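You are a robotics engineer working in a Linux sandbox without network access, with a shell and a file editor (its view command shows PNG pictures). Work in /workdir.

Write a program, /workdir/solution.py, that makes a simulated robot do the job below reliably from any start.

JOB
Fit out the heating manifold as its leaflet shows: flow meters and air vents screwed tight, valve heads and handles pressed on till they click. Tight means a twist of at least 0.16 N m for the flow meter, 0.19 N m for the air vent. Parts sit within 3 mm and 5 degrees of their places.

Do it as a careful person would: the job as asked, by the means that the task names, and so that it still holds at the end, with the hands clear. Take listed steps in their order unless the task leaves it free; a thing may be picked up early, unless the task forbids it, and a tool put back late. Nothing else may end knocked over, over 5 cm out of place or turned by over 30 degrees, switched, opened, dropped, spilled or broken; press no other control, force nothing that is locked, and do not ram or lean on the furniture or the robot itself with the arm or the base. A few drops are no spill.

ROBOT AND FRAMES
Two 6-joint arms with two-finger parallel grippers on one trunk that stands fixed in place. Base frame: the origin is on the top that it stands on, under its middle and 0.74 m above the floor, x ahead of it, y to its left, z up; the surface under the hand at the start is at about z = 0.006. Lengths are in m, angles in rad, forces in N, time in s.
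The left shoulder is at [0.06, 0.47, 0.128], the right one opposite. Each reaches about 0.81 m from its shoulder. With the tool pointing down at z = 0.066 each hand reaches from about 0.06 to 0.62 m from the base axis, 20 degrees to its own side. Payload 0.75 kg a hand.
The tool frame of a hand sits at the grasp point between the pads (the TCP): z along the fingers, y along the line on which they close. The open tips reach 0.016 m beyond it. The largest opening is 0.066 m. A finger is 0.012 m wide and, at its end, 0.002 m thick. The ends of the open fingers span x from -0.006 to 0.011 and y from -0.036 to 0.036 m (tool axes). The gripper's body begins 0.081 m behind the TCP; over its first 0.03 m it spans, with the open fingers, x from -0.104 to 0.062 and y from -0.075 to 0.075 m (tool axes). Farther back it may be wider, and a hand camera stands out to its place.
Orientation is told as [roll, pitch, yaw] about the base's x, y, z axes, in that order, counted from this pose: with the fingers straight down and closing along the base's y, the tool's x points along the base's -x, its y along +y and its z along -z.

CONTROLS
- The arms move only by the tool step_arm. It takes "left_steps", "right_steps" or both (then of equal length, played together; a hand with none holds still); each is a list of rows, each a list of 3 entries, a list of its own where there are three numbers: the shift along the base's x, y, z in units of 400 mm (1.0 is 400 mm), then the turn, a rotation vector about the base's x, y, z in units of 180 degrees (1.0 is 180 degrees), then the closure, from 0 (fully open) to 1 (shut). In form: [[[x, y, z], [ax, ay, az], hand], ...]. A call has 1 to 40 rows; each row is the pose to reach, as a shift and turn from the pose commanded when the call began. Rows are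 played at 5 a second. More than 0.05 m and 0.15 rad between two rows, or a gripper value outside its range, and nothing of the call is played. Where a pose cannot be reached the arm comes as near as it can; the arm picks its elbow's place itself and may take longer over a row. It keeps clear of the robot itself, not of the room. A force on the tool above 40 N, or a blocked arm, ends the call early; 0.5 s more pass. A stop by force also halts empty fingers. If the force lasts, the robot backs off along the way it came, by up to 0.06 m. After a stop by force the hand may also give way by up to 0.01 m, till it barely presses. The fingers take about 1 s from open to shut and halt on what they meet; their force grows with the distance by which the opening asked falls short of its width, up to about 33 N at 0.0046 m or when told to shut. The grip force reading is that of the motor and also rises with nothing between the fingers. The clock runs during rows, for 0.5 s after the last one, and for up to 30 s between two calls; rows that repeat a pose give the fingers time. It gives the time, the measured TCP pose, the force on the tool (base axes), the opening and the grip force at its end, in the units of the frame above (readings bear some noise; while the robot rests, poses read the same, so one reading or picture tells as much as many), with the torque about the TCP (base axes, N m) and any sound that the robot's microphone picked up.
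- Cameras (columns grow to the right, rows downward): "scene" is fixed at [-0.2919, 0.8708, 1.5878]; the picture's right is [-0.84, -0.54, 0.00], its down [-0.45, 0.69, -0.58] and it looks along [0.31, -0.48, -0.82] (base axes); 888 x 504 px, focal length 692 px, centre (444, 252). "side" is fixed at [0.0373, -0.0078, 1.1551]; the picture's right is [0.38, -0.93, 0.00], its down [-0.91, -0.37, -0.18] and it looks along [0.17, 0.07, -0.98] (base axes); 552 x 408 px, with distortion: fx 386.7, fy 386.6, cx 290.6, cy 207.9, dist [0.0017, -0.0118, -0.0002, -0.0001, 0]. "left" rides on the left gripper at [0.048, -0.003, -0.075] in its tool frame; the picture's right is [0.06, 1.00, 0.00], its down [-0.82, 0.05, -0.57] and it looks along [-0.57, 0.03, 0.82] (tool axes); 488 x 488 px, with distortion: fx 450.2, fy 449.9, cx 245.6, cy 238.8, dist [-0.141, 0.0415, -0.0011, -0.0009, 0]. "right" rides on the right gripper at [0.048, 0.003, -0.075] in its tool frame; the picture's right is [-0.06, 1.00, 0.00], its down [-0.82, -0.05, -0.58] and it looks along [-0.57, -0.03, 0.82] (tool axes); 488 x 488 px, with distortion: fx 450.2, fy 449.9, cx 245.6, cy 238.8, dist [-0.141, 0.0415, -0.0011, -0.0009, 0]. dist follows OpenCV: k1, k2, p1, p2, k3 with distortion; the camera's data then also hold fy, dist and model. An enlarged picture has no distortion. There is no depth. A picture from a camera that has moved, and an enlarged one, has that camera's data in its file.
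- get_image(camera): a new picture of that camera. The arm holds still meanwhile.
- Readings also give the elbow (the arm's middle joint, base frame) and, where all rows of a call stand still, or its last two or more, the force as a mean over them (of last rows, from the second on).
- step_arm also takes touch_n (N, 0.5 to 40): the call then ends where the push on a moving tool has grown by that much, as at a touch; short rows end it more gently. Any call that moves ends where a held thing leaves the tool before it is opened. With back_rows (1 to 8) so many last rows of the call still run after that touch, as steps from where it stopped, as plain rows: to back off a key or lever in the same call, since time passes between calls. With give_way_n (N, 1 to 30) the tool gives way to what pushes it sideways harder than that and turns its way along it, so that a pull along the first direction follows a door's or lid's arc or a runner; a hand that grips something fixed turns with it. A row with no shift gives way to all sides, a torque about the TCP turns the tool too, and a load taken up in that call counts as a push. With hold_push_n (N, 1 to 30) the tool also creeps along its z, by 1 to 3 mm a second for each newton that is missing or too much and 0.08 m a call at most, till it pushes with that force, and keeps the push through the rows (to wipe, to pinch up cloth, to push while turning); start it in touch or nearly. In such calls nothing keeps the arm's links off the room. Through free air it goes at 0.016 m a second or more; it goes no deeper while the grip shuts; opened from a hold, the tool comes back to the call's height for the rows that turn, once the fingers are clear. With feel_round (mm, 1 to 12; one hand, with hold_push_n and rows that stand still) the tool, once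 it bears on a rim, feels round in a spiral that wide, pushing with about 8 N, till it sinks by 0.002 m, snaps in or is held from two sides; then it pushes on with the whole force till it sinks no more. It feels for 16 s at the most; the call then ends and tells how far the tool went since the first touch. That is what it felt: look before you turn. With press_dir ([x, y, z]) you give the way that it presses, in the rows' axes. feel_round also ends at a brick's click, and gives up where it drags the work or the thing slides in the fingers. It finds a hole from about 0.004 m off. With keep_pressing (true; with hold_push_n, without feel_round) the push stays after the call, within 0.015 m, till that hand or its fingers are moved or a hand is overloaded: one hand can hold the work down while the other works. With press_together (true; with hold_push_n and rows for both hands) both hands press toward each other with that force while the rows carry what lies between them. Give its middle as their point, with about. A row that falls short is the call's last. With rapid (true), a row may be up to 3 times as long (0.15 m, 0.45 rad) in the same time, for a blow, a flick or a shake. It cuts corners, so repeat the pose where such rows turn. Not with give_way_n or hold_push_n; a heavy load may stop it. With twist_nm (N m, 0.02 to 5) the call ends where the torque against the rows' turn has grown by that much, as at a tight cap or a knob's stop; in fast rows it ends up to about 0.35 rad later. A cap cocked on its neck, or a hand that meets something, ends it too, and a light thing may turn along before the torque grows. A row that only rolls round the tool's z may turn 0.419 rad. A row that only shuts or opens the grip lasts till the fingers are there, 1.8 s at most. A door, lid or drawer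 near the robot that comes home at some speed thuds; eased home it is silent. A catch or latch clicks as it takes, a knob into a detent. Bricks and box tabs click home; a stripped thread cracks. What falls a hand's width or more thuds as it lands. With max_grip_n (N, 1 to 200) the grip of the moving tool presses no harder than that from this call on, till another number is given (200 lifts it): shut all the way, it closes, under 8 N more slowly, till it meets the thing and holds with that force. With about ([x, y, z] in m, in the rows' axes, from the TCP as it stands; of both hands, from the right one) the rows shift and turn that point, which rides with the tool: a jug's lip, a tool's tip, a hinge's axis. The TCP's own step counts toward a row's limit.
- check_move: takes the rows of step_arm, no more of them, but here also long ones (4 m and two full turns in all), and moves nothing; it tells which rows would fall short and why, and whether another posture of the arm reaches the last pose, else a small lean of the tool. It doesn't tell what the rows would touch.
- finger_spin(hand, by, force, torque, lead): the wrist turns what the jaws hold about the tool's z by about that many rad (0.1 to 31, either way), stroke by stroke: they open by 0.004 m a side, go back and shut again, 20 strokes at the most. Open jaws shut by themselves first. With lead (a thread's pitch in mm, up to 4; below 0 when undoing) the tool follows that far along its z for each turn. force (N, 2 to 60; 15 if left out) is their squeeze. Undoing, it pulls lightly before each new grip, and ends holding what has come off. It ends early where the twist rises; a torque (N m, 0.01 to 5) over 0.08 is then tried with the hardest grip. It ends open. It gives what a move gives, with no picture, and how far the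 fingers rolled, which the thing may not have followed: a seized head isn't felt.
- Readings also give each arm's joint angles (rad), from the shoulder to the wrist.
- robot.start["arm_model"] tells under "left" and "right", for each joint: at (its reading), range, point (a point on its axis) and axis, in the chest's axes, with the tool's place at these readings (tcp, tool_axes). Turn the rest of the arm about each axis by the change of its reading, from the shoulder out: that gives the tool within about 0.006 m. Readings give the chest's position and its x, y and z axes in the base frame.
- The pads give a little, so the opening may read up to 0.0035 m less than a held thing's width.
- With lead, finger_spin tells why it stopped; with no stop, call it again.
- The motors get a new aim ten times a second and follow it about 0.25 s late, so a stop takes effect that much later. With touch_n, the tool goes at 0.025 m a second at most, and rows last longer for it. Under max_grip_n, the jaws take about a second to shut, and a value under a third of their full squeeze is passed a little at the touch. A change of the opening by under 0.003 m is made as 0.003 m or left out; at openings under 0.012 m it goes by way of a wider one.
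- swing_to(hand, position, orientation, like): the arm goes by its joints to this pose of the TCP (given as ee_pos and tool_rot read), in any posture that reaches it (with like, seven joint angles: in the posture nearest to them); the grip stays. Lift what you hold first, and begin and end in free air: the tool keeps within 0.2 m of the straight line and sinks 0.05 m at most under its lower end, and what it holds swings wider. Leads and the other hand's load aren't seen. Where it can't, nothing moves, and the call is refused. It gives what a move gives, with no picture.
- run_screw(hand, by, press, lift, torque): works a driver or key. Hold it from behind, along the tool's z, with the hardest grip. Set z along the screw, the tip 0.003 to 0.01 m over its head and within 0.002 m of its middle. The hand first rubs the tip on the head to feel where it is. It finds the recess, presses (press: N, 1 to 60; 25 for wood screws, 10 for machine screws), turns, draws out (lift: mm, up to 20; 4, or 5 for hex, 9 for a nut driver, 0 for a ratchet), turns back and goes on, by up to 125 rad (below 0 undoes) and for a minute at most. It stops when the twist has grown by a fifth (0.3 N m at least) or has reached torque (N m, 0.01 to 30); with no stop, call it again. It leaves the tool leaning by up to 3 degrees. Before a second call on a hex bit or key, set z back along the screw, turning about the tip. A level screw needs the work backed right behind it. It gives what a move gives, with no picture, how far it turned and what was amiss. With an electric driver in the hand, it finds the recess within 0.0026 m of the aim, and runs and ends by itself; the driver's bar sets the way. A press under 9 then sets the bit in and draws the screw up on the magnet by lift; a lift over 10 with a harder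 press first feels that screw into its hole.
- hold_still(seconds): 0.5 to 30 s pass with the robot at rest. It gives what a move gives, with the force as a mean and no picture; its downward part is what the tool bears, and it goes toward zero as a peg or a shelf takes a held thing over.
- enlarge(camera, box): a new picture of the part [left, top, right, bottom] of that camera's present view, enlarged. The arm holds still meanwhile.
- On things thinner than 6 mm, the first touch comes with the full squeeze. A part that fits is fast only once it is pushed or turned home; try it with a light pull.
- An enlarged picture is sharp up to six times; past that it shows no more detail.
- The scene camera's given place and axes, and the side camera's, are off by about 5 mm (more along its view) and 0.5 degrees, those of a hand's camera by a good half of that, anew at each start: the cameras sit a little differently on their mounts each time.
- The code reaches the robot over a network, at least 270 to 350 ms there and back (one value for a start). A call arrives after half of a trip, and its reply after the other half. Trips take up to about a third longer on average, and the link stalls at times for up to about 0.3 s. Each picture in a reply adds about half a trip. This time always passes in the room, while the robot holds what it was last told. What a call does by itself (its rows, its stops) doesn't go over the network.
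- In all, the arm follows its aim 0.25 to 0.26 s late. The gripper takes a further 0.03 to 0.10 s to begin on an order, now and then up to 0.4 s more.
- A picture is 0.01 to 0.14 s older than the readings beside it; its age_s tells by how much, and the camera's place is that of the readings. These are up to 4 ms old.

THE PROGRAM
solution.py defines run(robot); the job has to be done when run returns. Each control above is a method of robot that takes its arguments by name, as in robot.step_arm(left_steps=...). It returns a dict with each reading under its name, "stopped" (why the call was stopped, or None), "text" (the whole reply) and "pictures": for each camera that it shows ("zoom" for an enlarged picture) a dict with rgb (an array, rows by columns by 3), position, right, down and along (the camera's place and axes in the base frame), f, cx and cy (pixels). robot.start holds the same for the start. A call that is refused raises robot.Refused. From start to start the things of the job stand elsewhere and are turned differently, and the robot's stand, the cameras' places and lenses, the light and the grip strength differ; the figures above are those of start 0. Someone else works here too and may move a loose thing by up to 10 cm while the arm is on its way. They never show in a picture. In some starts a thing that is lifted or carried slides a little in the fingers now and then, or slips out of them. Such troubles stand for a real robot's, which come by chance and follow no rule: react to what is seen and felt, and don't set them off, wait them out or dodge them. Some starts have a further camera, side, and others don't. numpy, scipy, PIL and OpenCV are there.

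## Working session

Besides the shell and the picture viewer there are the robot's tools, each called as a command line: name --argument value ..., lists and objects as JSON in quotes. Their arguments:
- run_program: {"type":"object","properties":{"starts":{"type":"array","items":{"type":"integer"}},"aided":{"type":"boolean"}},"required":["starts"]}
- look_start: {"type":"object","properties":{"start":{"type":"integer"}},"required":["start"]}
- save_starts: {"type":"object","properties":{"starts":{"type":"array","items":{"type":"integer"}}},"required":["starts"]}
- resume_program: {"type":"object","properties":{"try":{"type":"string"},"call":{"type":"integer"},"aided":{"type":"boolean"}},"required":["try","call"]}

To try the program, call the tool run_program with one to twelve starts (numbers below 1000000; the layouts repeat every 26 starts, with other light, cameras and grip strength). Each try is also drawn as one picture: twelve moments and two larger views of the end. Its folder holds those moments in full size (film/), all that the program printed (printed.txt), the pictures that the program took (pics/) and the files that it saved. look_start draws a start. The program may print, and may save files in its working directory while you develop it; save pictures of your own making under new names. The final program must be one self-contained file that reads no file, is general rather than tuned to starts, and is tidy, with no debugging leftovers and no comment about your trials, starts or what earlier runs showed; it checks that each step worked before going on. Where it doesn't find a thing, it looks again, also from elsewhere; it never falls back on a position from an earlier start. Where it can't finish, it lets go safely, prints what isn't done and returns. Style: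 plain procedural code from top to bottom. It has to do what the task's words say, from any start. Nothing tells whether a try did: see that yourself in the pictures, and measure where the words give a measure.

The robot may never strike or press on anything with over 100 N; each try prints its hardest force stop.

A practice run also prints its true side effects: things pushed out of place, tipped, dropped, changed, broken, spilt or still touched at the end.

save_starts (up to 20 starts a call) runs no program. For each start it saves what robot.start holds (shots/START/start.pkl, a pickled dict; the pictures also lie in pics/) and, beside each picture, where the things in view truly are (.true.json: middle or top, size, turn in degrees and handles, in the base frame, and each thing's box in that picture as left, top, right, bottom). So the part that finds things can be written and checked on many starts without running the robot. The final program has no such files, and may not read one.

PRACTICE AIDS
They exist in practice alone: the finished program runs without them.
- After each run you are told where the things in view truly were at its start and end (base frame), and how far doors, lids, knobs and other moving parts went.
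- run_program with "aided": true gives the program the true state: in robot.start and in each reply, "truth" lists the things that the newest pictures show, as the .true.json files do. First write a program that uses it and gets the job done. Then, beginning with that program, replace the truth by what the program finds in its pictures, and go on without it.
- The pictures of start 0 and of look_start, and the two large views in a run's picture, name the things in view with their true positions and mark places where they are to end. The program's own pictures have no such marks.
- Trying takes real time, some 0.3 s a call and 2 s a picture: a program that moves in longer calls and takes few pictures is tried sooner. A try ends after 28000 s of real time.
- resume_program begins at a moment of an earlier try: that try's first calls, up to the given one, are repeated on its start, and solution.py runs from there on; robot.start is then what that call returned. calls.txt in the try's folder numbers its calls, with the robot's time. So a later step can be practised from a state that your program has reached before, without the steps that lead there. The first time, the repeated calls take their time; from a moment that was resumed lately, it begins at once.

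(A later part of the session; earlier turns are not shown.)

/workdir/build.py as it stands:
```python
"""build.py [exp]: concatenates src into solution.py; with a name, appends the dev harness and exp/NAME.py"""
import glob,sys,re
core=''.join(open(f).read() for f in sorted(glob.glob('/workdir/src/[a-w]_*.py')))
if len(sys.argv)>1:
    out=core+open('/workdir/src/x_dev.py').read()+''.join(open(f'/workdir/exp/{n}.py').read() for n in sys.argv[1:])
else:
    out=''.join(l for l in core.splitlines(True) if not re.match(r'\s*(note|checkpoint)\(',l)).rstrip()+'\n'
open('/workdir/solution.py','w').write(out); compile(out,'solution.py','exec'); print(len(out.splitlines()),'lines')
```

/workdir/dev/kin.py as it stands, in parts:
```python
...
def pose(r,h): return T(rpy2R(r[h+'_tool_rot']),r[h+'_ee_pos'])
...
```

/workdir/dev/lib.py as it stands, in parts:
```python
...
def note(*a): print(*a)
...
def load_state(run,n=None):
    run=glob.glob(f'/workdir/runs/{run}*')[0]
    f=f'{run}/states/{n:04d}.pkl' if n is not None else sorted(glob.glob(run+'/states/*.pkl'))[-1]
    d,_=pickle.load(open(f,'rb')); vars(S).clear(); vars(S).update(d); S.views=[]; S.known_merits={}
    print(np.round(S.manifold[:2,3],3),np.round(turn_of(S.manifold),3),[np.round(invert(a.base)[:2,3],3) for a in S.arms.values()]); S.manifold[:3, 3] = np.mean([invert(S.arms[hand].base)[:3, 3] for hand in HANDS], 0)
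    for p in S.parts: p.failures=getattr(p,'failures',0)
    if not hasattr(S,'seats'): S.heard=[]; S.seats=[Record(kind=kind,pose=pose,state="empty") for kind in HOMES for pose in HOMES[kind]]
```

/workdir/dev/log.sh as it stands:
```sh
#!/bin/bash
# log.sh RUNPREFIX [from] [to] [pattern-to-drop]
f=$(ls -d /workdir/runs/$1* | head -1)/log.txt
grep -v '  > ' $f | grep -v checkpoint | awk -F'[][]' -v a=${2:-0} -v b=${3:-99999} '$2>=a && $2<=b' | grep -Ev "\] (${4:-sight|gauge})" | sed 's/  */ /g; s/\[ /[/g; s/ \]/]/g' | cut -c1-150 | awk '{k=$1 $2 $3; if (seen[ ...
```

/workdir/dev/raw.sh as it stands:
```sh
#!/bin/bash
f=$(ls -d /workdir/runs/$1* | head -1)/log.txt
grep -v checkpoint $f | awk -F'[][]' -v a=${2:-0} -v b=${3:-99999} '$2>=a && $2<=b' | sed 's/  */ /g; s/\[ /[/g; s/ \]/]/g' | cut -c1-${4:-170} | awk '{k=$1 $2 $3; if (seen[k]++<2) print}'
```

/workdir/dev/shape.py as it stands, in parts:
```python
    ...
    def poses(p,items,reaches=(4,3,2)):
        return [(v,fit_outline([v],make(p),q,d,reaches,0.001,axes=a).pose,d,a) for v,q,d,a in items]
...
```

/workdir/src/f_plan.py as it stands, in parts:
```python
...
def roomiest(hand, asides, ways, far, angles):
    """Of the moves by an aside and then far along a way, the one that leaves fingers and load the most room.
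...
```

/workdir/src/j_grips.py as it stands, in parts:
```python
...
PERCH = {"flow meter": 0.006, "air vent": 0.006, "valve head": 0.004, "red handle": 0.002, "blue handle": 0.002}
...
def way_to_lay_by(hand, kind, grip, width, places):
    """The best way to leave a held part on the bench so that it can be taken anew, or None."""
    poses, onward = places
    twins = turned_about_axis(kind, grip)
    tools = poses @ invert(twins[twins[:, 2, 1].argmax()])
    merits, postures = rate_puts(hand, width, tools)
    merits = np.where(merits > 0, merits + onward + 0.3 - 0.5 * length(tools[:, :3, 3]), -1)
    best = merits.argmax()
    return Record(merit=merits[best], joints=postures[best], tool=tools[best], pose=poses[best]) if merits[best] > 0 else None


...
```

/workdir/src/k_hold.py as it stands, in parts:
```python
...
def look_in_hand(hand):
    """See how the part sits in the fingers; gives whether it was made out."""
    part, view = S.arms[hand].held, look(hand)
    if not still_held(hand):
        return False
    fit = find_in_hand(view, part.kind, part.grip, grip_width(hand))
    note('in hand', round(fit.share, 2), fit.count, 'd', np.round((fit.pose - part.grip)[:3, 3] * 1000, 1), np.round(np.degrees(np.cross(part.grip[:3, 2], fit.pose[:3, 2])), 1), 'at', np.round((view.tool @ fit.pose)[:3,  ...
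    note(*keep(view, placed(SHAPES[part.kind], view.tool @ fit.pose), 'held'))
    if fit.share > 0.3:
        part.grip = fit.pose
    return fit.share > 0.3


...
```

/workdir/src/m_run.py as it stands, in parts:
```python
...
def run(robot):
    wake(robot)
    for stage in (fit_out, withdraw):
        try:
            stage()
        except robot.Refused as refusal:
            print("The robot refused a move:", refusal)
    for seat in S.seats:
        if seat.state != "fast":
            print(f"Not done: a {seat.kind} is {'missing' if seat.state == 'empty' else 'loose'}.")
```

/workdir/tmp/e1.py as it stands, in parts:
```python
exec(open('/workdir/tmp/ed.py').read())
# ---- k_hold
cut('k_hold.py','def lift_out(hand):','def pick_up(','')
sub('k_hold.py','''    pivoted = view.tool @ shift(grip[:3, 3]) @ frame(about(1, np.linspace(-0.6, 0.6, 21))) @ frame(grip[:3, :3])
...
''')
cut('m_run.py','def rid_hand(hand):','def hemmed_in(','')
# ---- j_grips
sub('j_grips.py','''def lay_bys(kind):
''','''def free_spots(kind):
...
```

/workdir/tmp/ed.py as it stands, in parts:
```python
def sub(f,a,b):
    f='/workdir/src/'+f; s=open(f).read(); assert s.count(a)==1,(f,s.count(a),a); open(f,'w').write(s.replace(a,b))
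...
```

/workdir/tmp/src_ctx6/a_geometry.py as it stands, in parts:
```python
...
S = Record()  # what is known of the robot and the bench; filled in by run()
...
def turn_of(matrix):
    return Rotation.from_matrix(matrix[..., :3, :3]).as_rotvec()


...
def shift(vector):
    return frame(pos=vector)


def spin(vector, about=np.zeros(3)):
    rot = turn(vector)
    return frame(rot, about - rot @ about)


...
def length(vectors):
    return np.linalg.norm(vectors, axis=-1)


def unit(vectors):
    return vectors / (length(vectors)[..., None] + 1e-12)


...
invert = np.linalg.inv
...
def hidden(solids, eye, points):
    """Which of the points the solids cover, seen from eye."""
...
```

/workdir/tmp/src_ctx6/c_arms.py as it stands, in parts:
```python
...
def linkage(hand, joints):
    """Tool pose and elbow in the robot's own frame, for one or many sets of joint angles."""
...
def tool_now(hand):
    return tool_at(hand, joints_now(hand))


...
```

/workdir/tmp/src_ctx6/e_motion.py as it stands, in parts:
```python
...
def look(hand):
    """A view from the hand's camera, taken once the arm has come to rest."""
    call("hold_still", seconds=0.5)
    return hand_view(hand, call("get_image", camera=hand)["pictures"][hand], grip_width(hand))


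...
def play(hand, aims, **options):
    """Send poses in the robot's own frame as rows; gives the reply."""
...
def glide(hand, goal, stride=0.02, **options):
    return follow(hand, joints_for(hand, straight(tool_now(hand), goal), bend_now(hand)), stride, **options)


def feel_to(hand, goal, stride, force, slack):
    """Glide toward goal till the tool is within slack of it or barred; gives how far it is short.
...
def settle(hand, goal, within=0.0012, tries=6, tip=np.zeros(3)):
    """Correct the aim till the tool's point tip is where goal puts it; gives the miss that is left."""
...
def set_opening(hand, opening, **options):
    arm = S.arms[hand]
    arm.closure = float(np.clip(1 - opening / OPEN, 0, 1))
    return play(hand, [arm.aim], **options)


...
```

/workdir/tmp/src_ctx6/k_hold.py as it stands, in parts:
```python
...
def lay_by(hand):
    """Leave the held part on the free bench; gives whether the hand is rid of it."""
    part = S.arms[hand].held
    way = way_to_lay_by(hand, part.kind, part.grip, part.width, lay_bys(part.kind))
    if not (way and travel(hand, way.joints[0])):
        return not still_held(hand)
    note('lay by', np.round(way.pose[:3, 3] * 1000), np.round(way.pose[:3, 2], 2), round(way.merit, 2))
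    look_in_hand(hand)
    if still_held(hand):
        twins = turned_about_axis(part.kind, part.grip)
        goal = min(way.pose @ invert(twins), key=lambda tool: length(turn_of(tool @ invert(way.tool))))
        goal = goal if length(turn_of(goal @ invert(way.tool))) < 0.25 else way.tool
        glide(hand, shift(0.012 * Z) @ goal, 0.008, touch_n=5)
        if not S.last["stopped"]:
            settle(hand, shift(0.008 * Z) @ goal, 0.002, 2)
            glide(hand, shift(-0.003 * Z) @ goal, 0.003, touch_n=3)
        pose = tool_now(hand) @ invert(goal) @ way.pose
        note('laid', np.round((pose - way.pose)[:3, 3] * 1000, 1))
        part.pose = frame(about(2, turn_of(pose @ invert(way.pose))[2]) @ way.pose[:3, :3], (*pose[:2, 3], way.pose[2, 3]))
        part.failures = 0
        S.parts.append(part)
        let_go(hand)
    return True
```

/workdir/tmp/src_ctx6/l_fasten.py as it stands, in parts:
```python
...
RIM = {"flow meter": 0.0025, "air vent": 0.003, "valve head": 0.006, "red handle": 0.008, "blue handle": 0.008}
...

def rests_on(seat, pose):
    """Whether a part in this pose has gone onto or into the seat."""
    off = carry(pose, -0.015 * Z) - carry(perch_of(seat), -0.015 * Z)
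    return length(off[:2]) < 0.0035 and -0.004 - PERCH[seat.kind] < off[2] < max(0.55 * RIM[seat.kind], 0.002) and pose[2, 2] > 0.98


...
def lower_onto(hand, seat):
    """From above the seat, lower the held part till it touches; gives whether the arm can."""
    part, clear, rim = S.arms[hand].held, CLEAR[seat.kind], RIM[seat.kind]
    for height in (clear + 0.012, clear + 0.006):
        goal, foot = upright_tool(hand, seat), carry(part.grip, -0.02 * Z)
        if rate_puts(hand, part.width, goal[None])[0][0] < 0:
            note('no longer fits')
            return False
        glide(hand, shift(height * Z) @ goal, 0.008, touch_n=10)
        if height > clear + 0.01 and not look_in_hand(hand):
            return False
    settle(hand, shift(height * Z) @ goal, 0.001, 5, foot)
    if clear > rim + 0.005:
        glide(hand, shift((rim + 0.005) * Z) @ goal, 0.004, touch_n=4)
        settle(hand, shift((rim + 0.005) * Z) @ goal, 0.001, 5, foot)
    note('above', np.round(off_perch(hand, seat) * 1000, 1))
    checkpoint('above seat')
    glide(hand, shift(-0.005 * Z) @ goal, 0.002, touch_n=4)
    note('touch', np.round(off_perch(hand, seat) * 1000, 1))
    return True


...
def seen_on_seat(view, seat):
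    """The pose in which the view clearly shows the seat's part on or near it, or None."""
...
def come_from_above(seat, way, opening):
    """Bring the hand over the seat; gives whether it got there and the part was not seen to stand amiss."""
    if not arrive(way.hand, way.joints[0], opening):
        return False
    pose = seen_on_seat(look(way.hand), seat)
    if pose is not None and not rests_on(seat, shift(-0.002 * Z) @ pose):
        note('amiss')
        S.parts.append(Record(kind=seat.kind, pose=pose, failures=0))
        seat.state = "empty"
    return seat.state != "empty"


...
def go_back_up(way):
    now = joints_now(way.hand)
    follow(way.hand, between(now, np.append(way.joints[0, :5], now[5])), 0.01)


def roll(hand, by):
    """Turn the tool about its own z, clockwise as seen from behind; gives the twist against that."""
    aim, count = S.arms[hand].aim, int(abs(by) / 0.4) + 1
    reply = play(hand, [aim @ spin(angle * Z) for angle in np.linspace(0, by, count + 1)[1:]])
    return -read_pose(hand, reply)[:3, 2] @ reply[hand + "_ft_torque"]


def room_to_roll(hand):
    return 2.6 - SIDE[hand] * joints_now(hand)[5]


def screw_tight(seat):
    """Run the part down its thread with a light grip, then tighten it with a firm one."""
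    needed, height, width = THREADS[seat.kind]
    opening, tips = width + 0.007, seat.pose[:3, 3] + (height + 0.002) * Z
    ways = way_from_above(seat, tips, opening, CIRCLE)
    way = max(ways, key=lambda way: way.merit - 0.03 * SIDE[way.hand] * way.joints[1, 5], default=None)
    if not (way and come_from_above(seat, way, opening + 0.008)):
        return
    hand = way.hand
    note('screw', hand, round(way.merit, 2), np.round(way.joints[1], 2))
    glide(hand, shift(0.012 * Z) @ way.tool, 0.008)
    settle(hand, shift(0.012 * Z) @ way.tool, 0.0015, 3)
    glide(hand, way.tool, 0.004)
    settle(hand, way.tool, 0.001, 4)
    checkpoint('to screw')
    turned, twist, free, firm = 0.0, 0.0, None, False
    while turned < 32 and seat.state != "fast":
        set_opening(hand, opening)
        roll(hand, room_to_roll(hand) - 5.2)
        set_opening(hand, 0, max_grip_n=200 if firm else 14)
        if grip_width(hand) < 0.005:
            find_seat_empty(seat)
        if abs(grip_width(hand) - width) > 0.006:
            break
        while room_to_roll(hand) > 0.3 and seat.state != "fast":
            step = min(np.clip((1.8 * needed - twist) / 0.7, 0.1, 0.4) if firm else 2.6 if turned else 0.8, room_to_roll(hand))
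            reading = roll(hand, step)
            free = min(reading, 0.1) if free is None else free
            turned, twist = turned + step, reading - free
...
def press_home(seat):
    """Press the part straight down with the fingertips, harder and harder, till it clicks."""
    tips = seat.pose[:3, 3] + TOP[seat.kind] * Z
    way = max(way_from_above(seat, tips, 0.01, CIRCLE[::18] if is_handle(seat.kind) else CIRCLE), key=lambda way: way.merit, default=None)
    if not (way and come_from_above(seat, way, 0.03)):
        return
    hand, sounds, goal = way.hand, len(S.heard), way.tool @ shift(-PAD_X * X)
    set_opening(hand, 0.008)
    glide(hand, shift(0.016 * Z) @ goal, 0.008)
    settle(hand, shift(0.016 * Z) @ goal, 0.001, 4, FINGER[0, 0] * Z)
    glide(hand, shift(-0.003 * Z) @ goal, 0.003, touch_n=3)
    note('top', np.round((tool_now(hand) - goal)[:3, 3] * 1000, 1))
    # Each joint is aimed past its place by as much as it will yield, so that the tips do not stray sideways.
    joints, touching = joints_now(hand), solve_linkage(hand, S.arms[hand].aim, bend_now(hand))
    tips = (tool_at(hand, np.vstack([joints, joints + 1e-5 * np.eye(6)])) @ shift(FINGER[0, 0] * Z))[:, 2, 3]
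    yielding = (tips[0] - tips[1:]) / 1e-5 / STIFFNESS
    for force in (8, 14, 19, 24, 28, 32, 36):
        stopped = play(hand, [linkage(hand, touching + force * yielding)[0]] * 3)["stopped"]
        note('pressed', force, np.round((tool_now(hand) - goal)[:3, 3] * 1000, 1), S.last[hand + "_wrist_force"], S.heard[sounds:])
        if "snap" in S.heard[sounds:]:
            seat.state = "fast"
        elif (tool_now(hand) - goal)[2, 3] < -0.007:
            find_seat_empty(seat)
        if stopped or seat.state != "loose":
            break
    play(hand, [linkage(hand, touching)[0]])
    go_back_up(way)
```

```bash
cd /workdir && cat > tmp/e2.py <<'EOF'
exec(open('/workdir/tmp/ed.py').read())
sub('j_grips.py','merits + onward + 0.3 - 0.5 * length(tools[:, :3, 3]), -1)','merits + onward + 0.3 - 0.5 * length(tools[:, :3, 3]) - 0.3 * (poses[:, 0, 3] > 0), -1)')
sub('l_fasten.py','return length(off[:2]) < 0.0035 and -0.004 - PERCH[seat.kind] < off[2] < max(0.55 * RIM[seat.kind], 0.002) and pose[2, 2] > 0.98',
 'return length(off[:2]) < 0.006 and -0.005 - PERCH[seat.kind] < off[2] < leeway and pose[2, 2] > 0.98')
sub('l_fasten.py','def rests_on(seat, pose):','def rests_on(seat, pose, leeway=0.002):')
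sub('l_fasten.py','not rests_on(seat, shift(-0.002 * Z) @ pose):','not rests_on(seat, pose, 0.008):')
sub('l_fasten.py','''        glide(hand, shift(height * Z) @ goal, 0.008, touch_n=10)
''','''        feel_to(hand, shift(height * Z) @ goal, 0.008, 10, 0.005)
''')
sub('l_fasten.py','''    if clear > rim + 0.005:
        glide(hand, shift((rim + 0.005) * Z) @ goal, 0.004, touch_n=4)
        settle(''','''    if clear > rim + 0.005 and feel_to(hand, shift((rim + 0.005) * Z) @ goal, 0.004, 4, 0.005) < 0.006:
        settle(''')
sub('l_fasten.py','''    glide(hand, shift(-0.005 * Z) @ goal, 0.002, touch_n=4)
''','''    feel_to(hand, shift(-0.005 * Z) @ goal, 0.002, 4, rim + 0.009)
''')
sub('l_fasten.py','''    glide(hand, shift(-0.003 * Z) @ goal, 0.003, touch_n=3)
''','''    feel_to(hand, shift(-0.003 * Z) @ goal, 0.003, 3, 0.009)
''')
sub('l_fasten.py','(height + 0.002) * Z','(height + 0.001) * Z')
sub('l_fasten.py','''    glide(hand, way.tool, 0.004)
    settle(hand, way.tool, 0.001, 4)
''','''    glide(hand, way.tool, 0.004)
''')
sub('l_fasten.py','''        roll(hand, room_to_roll(hand) - 5.2)
''','''        roll(hand, room_to_roll(hand) - 5.2)
        settle(hand, way.tool @ spin(turn_of(invert(way.tool) @ tool_now(hand))[2] * Z), 0.0012, 4)
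''')
sub('l_fasten.py','''    play(hand, [linkage(hand, touching)[0]])
    go_back_up(way)
''','''    play(hand, [linkage(hand, touching)[0]])
    go_back_up(way)
    note('after press', set_opening(hand, 0.03) and seen_on_seat(look(hand), seat) is None)
''')
sub('k_hold.py','''    if fit.share > 0.3:
        part.grip = fit.pose
    return fit.share > 0.3
''','''    if fit.share > 0.3 and fit.count > 60:
        part.grip = fit.pose
    return fit.share > 0.3 or fit.count <= 60
''')
sub('k_hold.py','gives whether it was made out."""\n    part, view','gives whether it was made out or is merely hidden."""\n    part, view')
sub('m_run.py','''print(f"Not done: a {seat.kind} is {'missing' if seat.state == 'empty' else 'loose'}.")''','''print(f"Not done: one {seat.kind} is {'not fitted' if seat.state == 'empty' else 'still loose'}.")''')
EOF
python3 tmp/e2.py && cat > tmp/t2.py <<'EOF'
exec(open('/workdir/dev/lib.py').read())
load_state('035_start33',133)
hand='right'; part=S.arms[hand].held
print(part.kind,part.grip,part.width,tool_now(hand))
tool=tool_now(hand)
t=time.time()
ways = [unit(np.array([x, y, 1]) - back * tool[:3, 2]) for back, x, y in product((0, 0.6, 3), (0, -0.3, 0.3), (0, -0.3, 0.3))]
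room, path, angle = roomiest(hand, [np.zeros(3)], ways, 0.06, [0.0]); print(room,(path[[0,-1]]-tool)[:,:3,3]*1000,angle,time.time()-t)
asides = np.array(list(product(np.linspace(-0.008, 0.008, 7), np.linspace(-0.024, 0.024, 9), [0.005])))
room, path, angle = roomiest(hand, asides, ways[::9], 0.09, [0.0, -0.35, 0.35, -0.7, 0.7, -1.05, 1.05]); print(room,(path[[0,-1]]-tool)[:,:3,3]*1000,angle,time.time()-t)
print(tool@part.grip)
EOF
python3 tmp/t2.py
```

```text
[0.348 0.002] [-0.01   0.002 -0.004] [array([0.364, 0.001]), array([0.332, 0.004])]
air vent [[-0.0478  0.1665 -0.9849  0.0017]
 [ 0.9988 -0.0019 -0.0488  0.0001]
 [-0.01   -0.986  -0.1662  0.0118]
 [ 0.      0.      0.      1.    ]] 0.0325623140626718 [[ 0.9921 -0.0121  0.1249  0.0044]
 [-0.0126 -0.9999  0.0033 -0.0556]
 [ 0.1248 -0.0049 -0.9922  0.0397]
 [ 0.      0.      0.      1.    ]]
-0.004471508988701989 [[  0.       0.       0.    ]
 [-10.0354  -0.149   59.1546]] 0.0 0.025921344757080078
0.0018179722012556026 [[ -2.6667   6.       5.    ]
 [-11.1076   5.7743  94.603 ]] -1.05 1.0483341217041016
[[-0.0607  0.0421 -0.9973  0.0075]
 [-0.9982 -0.0035  0.0607 -0.0556]
 [-0.0009  0.9991  0.0422  0.0282]
 [ 0.      0.      0.      1.    ]]
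```

```bash
cd /workdir && python3 build.py full
```

```text
1978 lines
```

run_program --starts '[33,31]'

```text
start 33: the program ran to its end; ended at 2398 s after 1242 calls; force stops 0; side effects: none; picture: runs/036_start33/film.png
truly, at the start (base frame, m): flow meter middle [0.482, -0.279, 0.013], turned -100.0 degrees; flow meter middle [0.172, -0.257, 0.013], turned -3.0 degrees; flow meter middle [0.181, -0.161, 0.013], turned -171.0 degrees; flow meter middle [0.271, -0.344, 0.013], turned -177.0 degrees; air vent middle [0.448, -0.355, 0.017], turned 84.0 degrees; air vent middle [0.352, -0.062, 0.029], turned -3.0 degrees; valve head middle [0.243, 0.241, 0.02], turned -42.0 degrees; valve head middle [0.136, 0.33, 0.02], turned 20.0 degrees; valve head middle [0.491, 0.274, 0.02], turned 127.0 degrees; valve head middle [0.185, 0.124, 0.02], turned 99.0 degrees; valve handle middle [0.289, 0.376, 0.008], turned 17.0 degrees; valve handle middle [0.358, 0.231, 0.008], turned -98.0 degrees; consumer unit cover middle [0.355, -0.53, 0.013], turned -90.0 degrees; manifold leaflet middle [0.616, 0.014, 0.133], turned -89.0 degrees; cable grommet middle [0.21, -0.58, 0.023], turned -90.0 degrees
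truly, at the end (base frame, m): flow meter middle [0.39, -0.08, 0.123], turned -31.0 degrees; flow meter middle [0.39, -0.03, 0.123], turned -104.0 degrees; flow meter middle [0.39, 0.02, 0.123], turned 41.0 degrees; flow meter middle [0.39, 0.07, 0.123], turned -54.0 degrees; air vent middle [0.39, -0.14, 0.132], turned -1.0 degrees; air vent middle [0.3, -0.14, 0.098], turned 94.0 degrees; valve head middle [0.3, 0.019, 0.107], turned 100.0 degrees; valve head middle [0.3, -0.08, 0.107], turned -89.0 degrees; valve head middle [0.3, -0.03, 0.107], turned 97.0 degrees; valve head middle [0.3, 0.071, 0.107], turned 64.0 degrees; valve handle middle [0.39, 0.13, 0.126], turned 90.0 degrees; valve handle middle [0.3, 0.13, 0.092], turned 90.0 degrees; cable grommet middle [0.21, -0.58, 0.023], turned -90.0 degrees; consumer unit cover middle [0.355, -0.53, 0.013], turned -90.0 degrees; cable grommet middle [0.21, -0.64, 0.023], turned -90.0 degrees; cable grommet middle [0.21, -0.7, 0.023], turned -90.0 degrees

start 31: the program ran to its end; ended at 2779 s after 1469 calls; force stops 0; side effects: none; picture: runs/036_start31/film.png
truly, at the start (base frame, m): flow meter middle [0.252, -0.163, 0.013], turned -167.0 degrees; flow meter middle [0.246, -0.05, 0.015], turned 157.0 degrees; flow meter middle [0.463, -0.019, 0.013], turned -106.0 degrees; flow meter middle [0.164, -0.203, 0.013], turned -58.0 degrees; air vent middle [0.342, -0.073, 0.029], turned -104.0 degrees; air vent middle [0.175, -0.043, 0.016], turned 68.0 degrees; valve head middle [0.381, 0.39, 0.02], turned -22.0 degrees; valve head middle [0.409, 0.258, 0.02], turned -89.0 degrees; valve head middle [0.344, 0.3, 0.02], turned -5.0 degrees; valve head middle [0.16, 0.095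, 0.02], turned 1.0 degrees; valve handle middle [0.085, 0.258, 0.008], turned 17.0 degrees; valve handle middle [0.259, 0.273, 0.008], turned -162.0 degrees; manifold leaflet middle [0.607, -0.009, 0.133], turned -87.0 degrees
truly, at the end (base frame, m): flow meter middle [0.39, 0.07, 0.123], turned 129.0 degrees; flow meter middle [0.39, -0.08, 0.123], turned 138.0 degrees; flow meter middle [0.39, 0.02, 0.123], turned 73.0 degrees; flow meter middle [0.39, -0.03, 0.123], turned -35.0 degrees; air vent middle [0.39, -0.14, 0.132], turned -124.0 degrees; air vent middle [0.3, -0.14, 0.098], turned -35.0 degrees; valve head middle [0.3, -0.08, 0.107], turned -178.0 degrees; valve head middle [0.3, 0.07, 0.107], turned 74.0 degrees; valve head middle [0.3, 0.02, 0.107], turned 123.0 degrees; valve head middle [0.3, -0.03, 0.107], turned 80.0 degrees; valve handle middle [0.39, 0.13, 0.126], turned -90.0 degrees; valve handle middle [0.3, 0.13, 0.092], turned 90.0 degrees; consumer unit cover middle [0.355, -0.53, 0.013], turned -90.0 degrees; cover screw middle [0.215, -0.495, 0.016], turned -90.0 degrees; cover screw middle [0.215, -0.455, 0.016], turned -90.0 degrees
```

```bash
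cd /workdir; for s in 33 31; do cat runs/036_start$s/printed.txt; dev/log.sh 036_start$s 0 9999 'sight|gauge|twist|in hand|close|at grasp|above|touch|felt|rests|to seat|found|later|pressed|top|laid|screw|lay by|choose|after press' | cut -c1-110; echo; done
```

```text
[70] leaflet [0.178 0.018] 0.008
[108] pinch air vent [8. -57. 29.] right 2.16 [5. -57. 40.] [0. -1. 0. 0.12 0. -0.99] 0.033 0.04
[119] tight lift 0.9 [0. -6. 5. -9. -6. 95.] -1.05
[126] early touch 68.1
[129] early touch 36.0
[131] lost []
[135] pinch air vent [6. -59. 28.] right 2.1 [2. -59. 42.] [0. -1. 0. 0.12 0. -0.99] 0.033 0.04
[145] tight lift 1.7 [0. 6. 5. -8. 6. 95.] -1.05
[198] on seat 0.77 316 [-0.2 -0.5 6.2] [-0. 0.3 0.]
[238] SEAT flow meter fast
[277] on seat 0.69 318 [0.1 -0.3 6.5] [0.4 0.3 0.]
[319] SEAT flow meter fast
[381] on seat 0.71 298 [-0. 0. 5.3] [0.2 -0.1 -0.]
[423] SEAT flow meter fast
[423] pinch flow meter [-75. -339. 14.] right 2.23 [-63. -352. 31.] [-0.98 -0.17 0. -0.09 0.51 -0.85] 0.03 0.0
[437] early touch 25.6
[439] lost []
[443] pinch flow meter [-64. -387. 13.] right 2.72 [-55. -378. 21.] [-0.98 0.17 0. -0.05 -0.29 -0.96] 0.036 0.
[468] early touch 6.7
[513] on seat 0.75 313 [-0. -0.1 5.5] [0.1 -0.2 -0.]
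[553] SEAT flow meter fast
[590] on seat 0.56 477 [-0.3 0. 4.1] [0.2 0.1 -0.]
[630] SEAT air vent fast
[668] on seat 0.63 478 [-0.4 -0.2 4.] [0.1 0.1 -0.]
[715] SEAT air vent fast
[757] on seat 0.73 419 [-0.7 1.4 2.8] [-1.8 -2. 0.]
[775] on seat 0.74 418 [-0.5 0.6 -1.8] [-1.6 -1.3 -0.]
[775] SEAT valve head fast
[814] on seat 0.75 412 [-0. -1.2 2.8] [3. -0.8 -0.]
[829] on seat 0.75 420 [-0.2 -0.7 -1.2] [2.4 -0.9 -0.]
[829] SEAT valve head fast
[897] on seat 0.62 416 [-1. 0.2 3.4] [-0.8 -0.7 0.]
[912] on seat 0.73 422 [-0.2 0.1 -1.5] [0.1 -0.8 -0.]
[912] SEAT valve head fast
[979] on seat 0.67 417 [0.8 2.2 5.1] [-4.5 1.4 -0.]
[997] on seat 0.68 413 [-0.4 1.7 3.6] [-3. -1.2 -0.]
[997] SEAT valve head loose
[1000] on seat 0.65 414 [-0.4 1.6 3.4] [-3. -1.1 -0.]
[1015] on seat 0.66 415 [0. 0.1 -1.] [-0.5 -0.6 -0.]
[1015] SEAT valve head fast
[1078] on seat 0.82 287 [0.6 -0.6 0.6] [-1.7 -0.6 -0.4]
[1095] on seat 0.79 266 [0.7 -0.4 -1.] [0.7 -0.6 0.6]
[1095] SEAT red handle fast
[1226] on seat 0.81 284 [1.1 -0.7 0.1] [-0.9 -0.3 -0.2]
[1241] on seat 0.8 302 [0.8 -0.6 -1.1] [-1.3 -0.8 -0.4]
[1241] SEAT blue handle fast

[64] leaflet [0.168 -0.008] 0.048
[67] pinch air vent [-3. -69. 29.] right 2.14 [-5. -67. 55.] [0. -1. 0. 0. 0. -1.] 0.046 0.06
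[80] early touch 52.1
[82] lost []
[100] lost []
[104] pinch flow meter [118. -14. 13.] right 1.82 [119. -6. 35.] [0. -1. 0. 0.3 0. -0.96] 0.031 0.048
[118] early touch 5.0
[121] early touch 5.2
[164] pinch air vent [-2. -76. 28.] right 2.25 [1. -72. 52.] [0. -1. 0. 0.12 0. -0.99] 0.044 0.064
[254] on seat 0.74 314 [0.2 -0.3 7.2] [0.1 0.2 -0.]
[291] SEAT flow meter fast
[319] lost []
[340] lost ['thud']
[386] on seat 0.65 317 [0.1 0.5 6.4] [0.3 -0. -0.]
[454] SEAT flow meter fast
[498] on seat 0.8 297 [0.4 0.1 5.7] [0.1 -0.1 0.]
[562] SEAT flow meter fast
[573] tight lift 8.0 [0. 24. 5. 0. 24. 95.] 0.0
[629] on seat 0.64 313 [0.4 0.2 5.6] [-0. 0.1 0.]
[665] SEAT flow meter fast
[705] on seat 0.59 474 [0. -0.2 5.1] [0.4 0.2 -0.]
[750] SEAT air vent fast
[811] on seat 0.46 478 [-0.2 -0.4 3.4] [-0. 0.2 -0.]
[850] SEAT air vent fast
[894] on seat 0.73 419 [0.9 -1.3 4.6] [2.9 1.4 -0.]
[913] on seat 0.66 419 [-0.1 -0.2 -1.] [-0.1 -0.7 -0.]
[913] SEAT valve head fast
[952] on seat 0.68 411 [-0.9 -0.7 3.8] [0.9 -0.5 -0.]
[967] on seat 0.64 414 [-0.1 0.4 -1.2] [0.3 -1.1 0.]
[967] SEAT valve head fast
[1010] lost ['snap']
[1083] on seat 0.66 408 [-0.6 -1.3 5.9] [2.4 -1.2 0.]
[1092] early touch 14.1
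[1095] early touch 9.9
[1098] early touch 9.4
[1101] early touch 12.2
[1111] on seat 0.7 421 [0.3 -0.3 -0.2] [-0. -1.1 -0.]
[1111] SEAT valve head fast
[1144] early touch 9.1
[1147] early touch 7.6
[1150] early touch 8.8
[1153] early touch 9.5
[1215] on seat 0.67 414 [0.7 1.8 5.2] [-4.2 0.3 0.]
[1224] early touch 9.1
[1236] on seat 0.65 419 [0.3 -0.1 -0.1] [-0.3 -1. 0.]
[1236] SEAT valve head fast
[1236] pinch red handle [-260. 263. 7.] left 2.62 [-265. 258. 21.] [0.64 0.77 0. -0.4 0.34 -0.85] 0.044 0.052
[1328] on seat 0.72 278 [0.6 -0.4 0.4] [-0.3 -0.8 -0.1]
[1343] on seat 0.68 290 [0.1 -0.1 0.9] [0.9 -2.1 0.3]
[1343] SEAT red handle fast
[1453] on seat 0.67 286 [0.2 -1. 1.9] [-0.3 -1.1 -0.4]
[1468] on seat 0.66 276 [-0.2 -0.6 0.6] [-0.1 -1.1 -0.4]
[1468] SEAT blue handle fast
```

View /workdir/runs/036_start33/film.png

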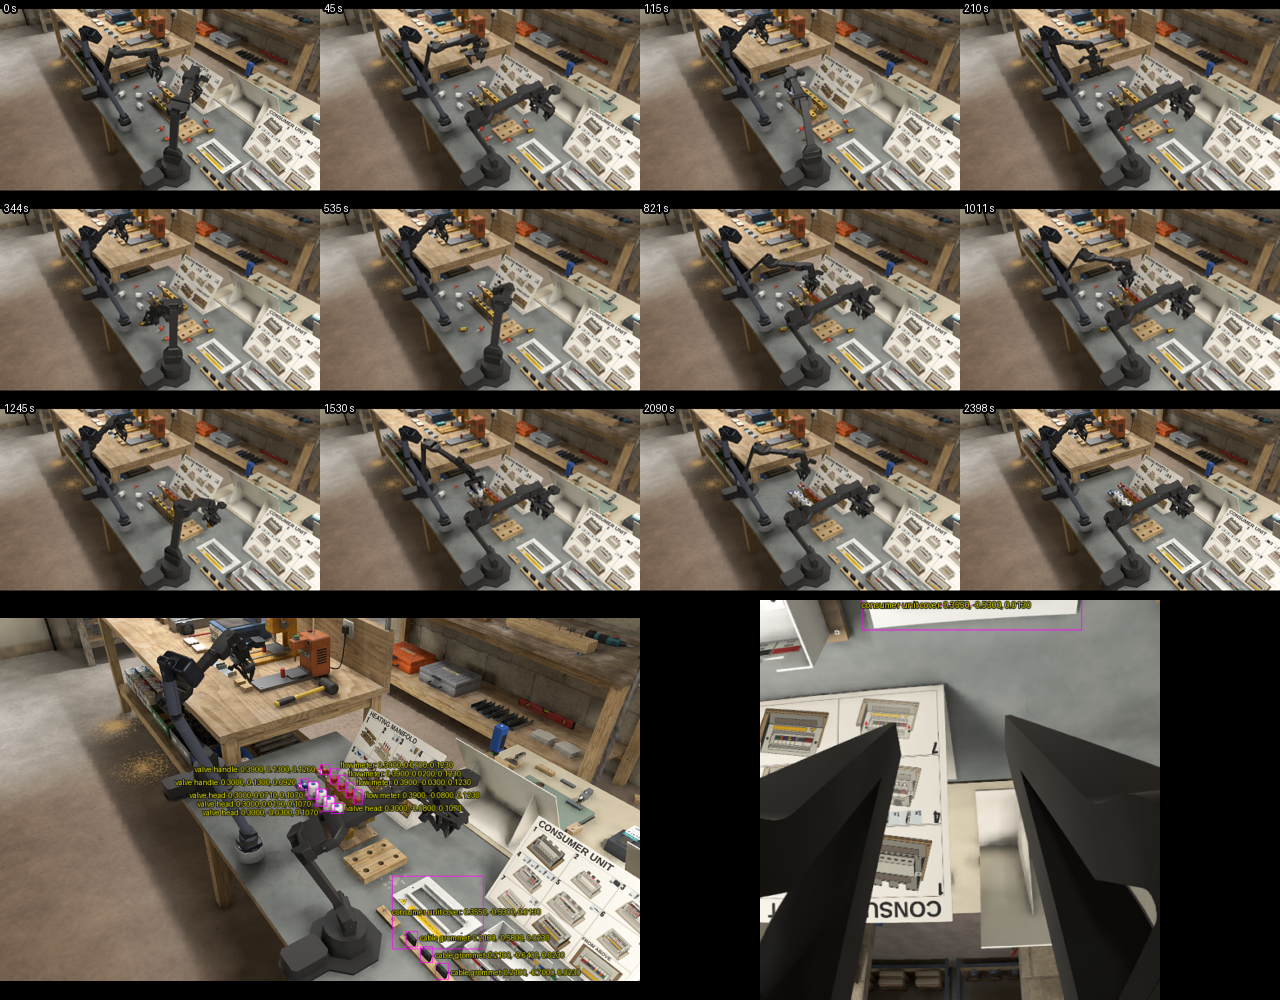

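```bash
cd /workdir && dev/raw.sh 036_start33 119 132 190; echo; dev/raw.sh 036_start33 423 443 190
```

```text
[119] > step_arm {'right_steps': 1, 'max_grip_n': 200} p=[3.6 -57.6 41.4] F=[1.7, 3.6, 6.3] T=[-0.09, 0.09, -0.07] w=0.0309 ff=33.3 
[119] tight lift 0.9 [0. -6. 5. -9. -6. 95.] -1.05
[120] > step_arm {'right_steps': 1} p=[2.7 -58.7 41.4] F=[3.7, 6.7, 1.0] T=[0.02, -0.01, 0.01] w=0.0309 ff=33.1 
[121] > step_arm {'right_steps': 4, 'touch_n': 12} p=[1.9 -63.7 41.5] F=[2.9, 5.4, -2.0] T=[0.01, -0.02, -0.05] w=0.0309 ff=33.2 
[122] > step_arm {'right_steps': 1} p=[2.4 -65.4 43.2] F=[-0.3, 1.9, -3.7] T=[0.01, -0.01, -0.01] w=0.0309 ff=33.0 
[123] > step_arm {'right_steps': 1} p=[4.5 -63.8 46.] F=[0.2, 1.3, -3.6] T=[-0.04, -0.04, -0.01] w=0.0309 ff=33.1 
[124] > step_arm {'right_steps': 1} p=[4.8 -63.7 47.1] F=[1.2, 2.3, -3.2] T=[0.02, -0.04, -0.04] w=0.0309 ff=32.8 
[125] > step_arm {'right_steps': 15, 'touch_n': 22} p=[1.8 -64.5 68.5] F=[1.3, 2.7, -0.1] T=[-0.06, 0.04, 0.01] w=0.0307 ff=33.4 STOPPED stopped in row 7 (right hand): the force on the tool 
[126] > swing_to {'hand': 'right'} p=[2.1 -64. 68.3] F=[3.9, 4.9, -1.8] T=[-0.08, 0.04, 0.01] w=0.0307 ff=33.5 
[126] early touch 68.1
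[127] > step_arm {'right_steps': 1} p=[1.9 -64. 68.9] F=[0.1, 2.0, -5.2] T=[0.04, -0.03, 0.0] w=0.0307 ff=33.1 
[128] > step_arm {'right_steps': 12, 'touch_n': 22} p=[-0.7 -63.8 100.1] F=[0.7, 0.2, -2.6] T=[0.05, 0.0, 0.06] w=0.0 ff=26.2 STOPPED stopped in row 5 (right hand): the held thing left the t
[129] > swing_to {'hand': 'right'} p=[-0.2 -62.6 100.3] F=[2.9, 5.9, -0.4] T=[-0.05, 0.02, 0.03] w=0.0 ff=24.8 
[129] early touch 36.0
[130] > step_arm {'right_steps': 1} p=[-0.1 -62.9 104.8] F=[0.5, 1.2, -2.2] T=[0.03, 0.01, -0.03] w=0.0 ff=26.1 
[131] > step_arm {'right_steps': 8, 'touch_n': 22} p=[-5. -63.4 137.2] F=[0.8, 0.5, -2.3] T=[0.1, -0.05, 0.09] w=0.0 ff=25.2 
[131] lost []
[132] > step_arm {'right_steps': 4} p=[24.7 -64.9 184.5] F=[1.2, -0.8, -1.4] T=[0.07, -0.03, -0.01] w=0.0 ff=25.8 

[423] > step_arm {'left_steps': 7} p=[44.8 28.2 175.7] F=[7.0, -8.5, 2.7] T=[0.08, 0.07, -0.05] w=0.0372 ff=0.1 
[423] SEAT flow meter fast
[423] pinch flow meter [-75. -339. 14.] right 2.23 [-63. -352. 31.] [-0.98 -0.17 0. -0.09 0.51 -0.85] 0.03 0.064
[424] > step_arm {'left_steps': 22} p=[-44. 552.4 365.1] F=[2.5, 0.5, 2.7] T=[0.03, -0.06, 0.0] w=0.0372 ff=0.2 
[425] > step_arm {'right_steps': 17} p=[-57.8 -381.1 78.4] F=[1.0, -0.8, 1.5] T=[-0.03, 0.1, 0.04] w=0.0364 ff=0.1 
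[426] > step_arm {'right_steps': 1} p=[-58.4 -381. 77.3] F=[-0.4, 0.2, 0.2] T=[-0.06, -0.02, -0.03] w=0.0634 ff=0.0 
[427] > hold_still {'seconds': 0.5} p=[-58.5 -381. 77.2] F=[0.5, 0.5, 0.0] T=[-0.08, -0.01, -0.03] w=0.0634 ff=0.1 
[428] > get_image {'camera': 'right'} {'taken': ''} pic 62
[428] close 0.61 372 1.46 13.3 [1.3 -1.1 0.4] [-0. 0.8 1.1]
[429] > step_arm {'right_steps': 1} p=[-57.7 -380.5 75.8] F=[0.8, -1.1, 2.8] T=[0.01, 0.09, 0.0] w=0.0634 ff=0.1 
[430] > step_arm {'right_steps': 7, 'touch_n': 10} p=[-58.8 -360.3 41.6] F=[0.7, -0.9, 2.0] T=[-0.01, 0.09, 0.02] w=0.0634 ff=0.1 
[431] > step_arm {'right_steps': 1} p=[-60.7 -359.2 41.5] F=[-0.6, -0.4, 1.7] T=[-0.03, -0.13, 0.01] w=0.0634 ff=0.0 
[432] > step_arm {'right_steps': 1} p=[-60.5 -357.9 40.2] F=[1.0, -0.5, 2.5] T=[0.01, 0.07, 0.07] w=0.0634 ff=0.1 
[433] > step_arm {'right_steps': 5, 'touch_n': 8} p=[-60.6 -352.7 31.8] F=[0.9, -0.4, 1.7] T=[-0.01, 0.1, 0.03] w=0.0634 ff=0.1 
[433] at grasp [-0.3 -1. -0.1]
[434] > step_arm {'right_steps': 1, 'max_grip_n': 200} p=[-60.7 -352.2 31.4] F=[0.3, -0.1, 0.9] T=[-0.04, -0.05, -0.03] w=0.0291 ff=32.4 
[435] > step_arm {'right_steps': 1} p=[-60.6 -352.3 32.9] F=[0.1, 0.8, -4.5] T=[0.02, -0.16, -0.04] w=0.0291 ff=32.9 
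[436] > step_arm {'right_steps': 11, 'touch_n': 22} p=[-61.2 -366.8 62.7] F=[0.5, 0.0, 0.4] T=[0.03, 0.02, -0.03] w=0.0 ff=25.6 STOPPED stopped in row 6 (right hand): the held thing left the
[437] > swing_to {'hand': 'right'} p=[-61.2 -366.8 62.7] F=[-0.2, -0.4, -1.5] T=[-0.01, -0.1, -0.01] w=0.0 ff=25.7 
[437] early touch 25.6
[438] > step_arm {'right_steps': 1} p=[-61.5 -368. 65.2] F=[-0.1, 0.5, -3.9] T=[0.0, -0.09, 0.01] w=0.0 ff=25.5 
[439] > step_arm {'right_steps': 6, 'touch_n': 22} p=[-60.5 -378.8 85.1] F=[-0.4, 0.9, -3.0] T=[0.02, -0.09, -0.02] w=0.0 ff=26.1 
[439] lost []
[440] > step_arm {'right_steps': 18} p=[-84.1 -388.6 252.] F=[0.9, 1.7, 1.6] T=[-0.01, -0.02, -0.02] w=0.0 ff=26.0 
[441] > step_arm {'right_steps': 1} p=[-84.3 -389. 251.6] F=[2.1, 1.6, 1.6] T=[0.01, 0.07, -0.01] w=0.066 ff=0.0 
[442] > hold_still {'seconds': 0.5} p=[-84.5 -389.2 251.5] F=[0.8, 0.9, 1.5] T=[0.02, 0.07, -0.02] w=0.066 ff=0.1 
[443] > get_image {'camera': 'right'} {'taken': ''} pic 63
[443] found flow meter [-64. -387. 13.] [-0.88 -0.48 -0.] 1.29 0.69 13
[443] pinch flow meter [-64. -387. 13.] right 2.72 [-55. -378. 21.] [-0.98 0.17 0. -0.05 -0.29 -0.96] 0.036 0.048
```

```bash
cd /workdir && dev/raw.sh 036_start31 75 82 190; echo; dev/raw.sh 036_start31 96 100 190; echo;  dev/raw.sh 036_start31 314 319 190; echo; dev/raw.sh 036_start31 335 340 190; echo; dev/raw.sh 036_start31 1004 1010 190;
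```

```text
[75] > step_arm {'right_steps': 1} p=[-6.2 -68.2 65.2] F=[0.4, 1.0, 2.8] T=[-0.11, 0.03, -0.07] w=0.0599 ff=0.0 
[76] > step_arm {'right_steps': 5, 'touch_n': 8} p=[-6.3 -67.8 55.8] F=[0.5, 0.3, 2.0] T=[-0.04, -0.03, -0.02] w=0.0599 ff=0.1 
[76] at grasp [-0.5 -0. -1.2]
[77] > step_arm {'right_steps': 1, 'max_grip_n': 200} p=[-6. -68.7 57.2] F=[-0.6, -0.6, 4.6] T=[-0.11, 0.06, -0.04] w=0.0437 ff=33.0 
[78] > step_arm {'right_steps': 2} p=[-5.9 -68.8 57.4] F=[-0.3, 1.3, -1.8] T=[0.04, -0.04, -0.03] w=0.0437 ff=33.2 
[79] > step_arm {'right_steps': 11, 'touch_n': 22} p=[-6.6 -72.1 64.8] F=[0.3, 1.7, -2.4] T=[0.03, -0.09, -0.07] w=0.0029 ff=0.1 STOPPED stopped in row 2 (right hand): the held thing left th
[80] > swing_to {'hand': 'right'} p=[-6.1 -71.4 64.9] F=[2.6, 3.1, 1.3] T=[-0.04, 0.07, -0.02] w=0.0 ff=25.6 
[80] early touch 52.1
[81] > step_arm {'right_steps': 1} p=[-6.5 -71.6 64.8] F=[1.3, 3.4, -1.2] T=[0.02, -0.09, -0.05] w=0.0 ff=25.7 
[82] > step_arm {'right_steps': 10, 'touch_n': 22} p=[-4.1 -77.4 108.6] F=[-1.5, 1.0, -2.4] T=[0.12, 0.0, -0.05] w=0.0 ff=26.0 
[82] lost []

[96] > step_arm {'left_steps': 6, 'touch_n': 8} p=[-104.9 -42.8 27.1] F=[-0.6, 5.2, 1.2] T=[0.09, 0.02, 0.01] w=0.043 ff=0.1 
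[96] at grasp [-0.1 -0.8 -1.3]
[97] > step_arm {'left_steps': 1, 'max_grip_n': 200} p=[-104.6 -44. 26.8] F=[-1.1, 1.5, 0.0] T=[0.09, -0.01, 0.02] w=0.0245 ff=33.4 
[98] > step_arm {'left_steps': 1} p=[-104.8 -42.5 26.4] F=[0.2, -4.7, -0.5] T=[-0.04, -0.09, -0.01] w=0.0245 ff=33.4 
[99] > step_arm {'left_steps': 11, 'touch_n': 22} p=[-119.6 -27.1 78.9] F=[1.4, -3.1, 1.2] T=[0.02, 0.06, 0.01] w=0.0 ff=24.7 STOPPED stopped in row 11 (left hand): the held thing left the t
[100] > swing_to {'hand': 'left'} p=[-119.6 -27. 78.8] F=[0.7, -2.2, 0.7] T=[-0.02, 0.08, -0.01] w=0.0 ff=24.8 
[100] lost []

[314] > step_arm {'right_steps': 1} p=[-249.8 -181.7 22.9] F=[2.1, 3.0, -1.6] T=[0.12, -0.04, -0.02] w=0.0247 ff=32.8 
[315] > step_arm {'right_steps': 11, 'touch_n': 22} p=[-251.4 -183.8 79.3] F=[0.3, -2.2, -4.0] T=[0.11, -0.06, -0.03] w=0.0247 ff=33.3 
[316] > hold_still {'seconds': 0.5} p=[-251.3 -183.6 79.7] F=[0.6, 0.3, -3.5] T=[0.1, -0.07, 0.0] w=0.0247 ff=33.1 
[317] > get_image {'camera': 'right'} {'taken': ''} pic 49
[317] in hand 0.57 370 d [0.3 -0.2 -2.5] [0.1 -5.5 0.1] at [-246.6 -183.4 73.] [57.1 0.6]
[318] > step_arm {'right_steps': 39} p=[-222.9 -138.2 122.9] F=[-0.3, 1.0, 1.1] T=[-0.01, -0.07, -0.11] w=0.0 ff=23.9 STOPPED stopped in row 5 (right hand): the held thing left the tool; the
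[319] > swing_to {'hand': 'right'} p=[-222.9 -138.3 122.9] F=[-0.9, -1.0, -0.6] T=[0.01, -0.06, -0.09] w=0.0 ff=24.4 
[319] lost []

[335] > step_arm {'right_steps': 1} p=[-311.7 -105.2 26.5] F=[0.8, 2.5, -3.2] T=[0.05, 0.06, 0.01] w=0.0248 ff=33.1 
[336] > step_arm {'right_steps': 11, 'touch_n': 22} p=[-313.5 -108. 81.5] F=[-0.7, -0.3, -3.3] T=[0.06, -0.02, -0.07] w=0.0248 ff=32.4 
[337] > hold_still {'seconds': 0.5} p=[-313.4 -107.7 81.9] F=[0.2, -0.3, -3.3] T=[0.08, -0.06, -0.05] w=0.0248 ff=33.0 
[338] > get_image {'camera': 'right'} {'taken': ''} pic 52
[338] in hand 0.59 372 d [-0.5 -0. 0.4] [0.2 -0.3 0.2] at [-314.3 -107.2 72.] [50.1 -27.7]
[339] > step_arm {'right_steps': 38} p=[-321.2 -165.9 144.] F=[-1.0, -0.8, -0.2] T=[0.02, 0.0, -0.07] w=0.0 ff=25.5 STOPPED stopped in row 5 (right hand): the held thing left the tool; the c
[340] > swing_to {'hand': 'right'} p=[-321.2 -165.9 144.1] F=[-0.8, 0.3, 0.1] T=[0.04, 0.0, -0.09] w=0.0 ff=25.9 
[340] lost ['thud']

[1004] > step_arm {'left_steps': 1, 'max_grip_n': 200} p=[3.3 283.2 25.4] F=[1.9, 0.1, 0.3] T=[-0.05, -0.03, 0.04] w=0.0383 ff=32.6 
[1005] > step_arm {'left_steps': 1} p=[2.5 283.7 27.4] F=[5.4, -0.4, -3.4] T=[0.04, -0.13, -0.03] w=0.0383 ff=33.3 
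[1006] > step_arm {'left_steps': 11, 'touch_n': 22} p=[1. 283.8 84.4] F=[-0.2, 0.9, -3.5] T=[0.01, -0.12, -0.03] w=0.0383 ff=32.9 
[1007] > hold_still {'seconds': 0.5} p=[1.2 283.7 84.7] F=[-1.0, 1.4, -3.9] T=[0.04, -0.13, 0.02] w=0.0383 ff=32.3 
[1008] > get_image {'camera': 'left'} {'taken': ''} pic 113
[1008] in hand 0.55 278 d [-0.9 -0.1 1.] [-0.2 -0.4 -0.1] at [-4.2 280.8 80.2] [49.5 28.8]
[1009] > step_arm {'left_steps': 40} p=[-76.1 300.9 163.] F=[1.0, 0.0, 0.2] T=[0.02, 0.02, 0.03] w=0.0 ff=23.0 STOPPED stopped in row 4 (left hand): the held thing left the tool; the command
[1010] > swing_to {'hand': 'left'} p=[-76.1 301.3 162.7] F=[-1.3, 1.4, 0.0] T=[-0.05, 0.05, -0.05] w=0.0 ff=23.2 
[1010] lost ['snap']
```

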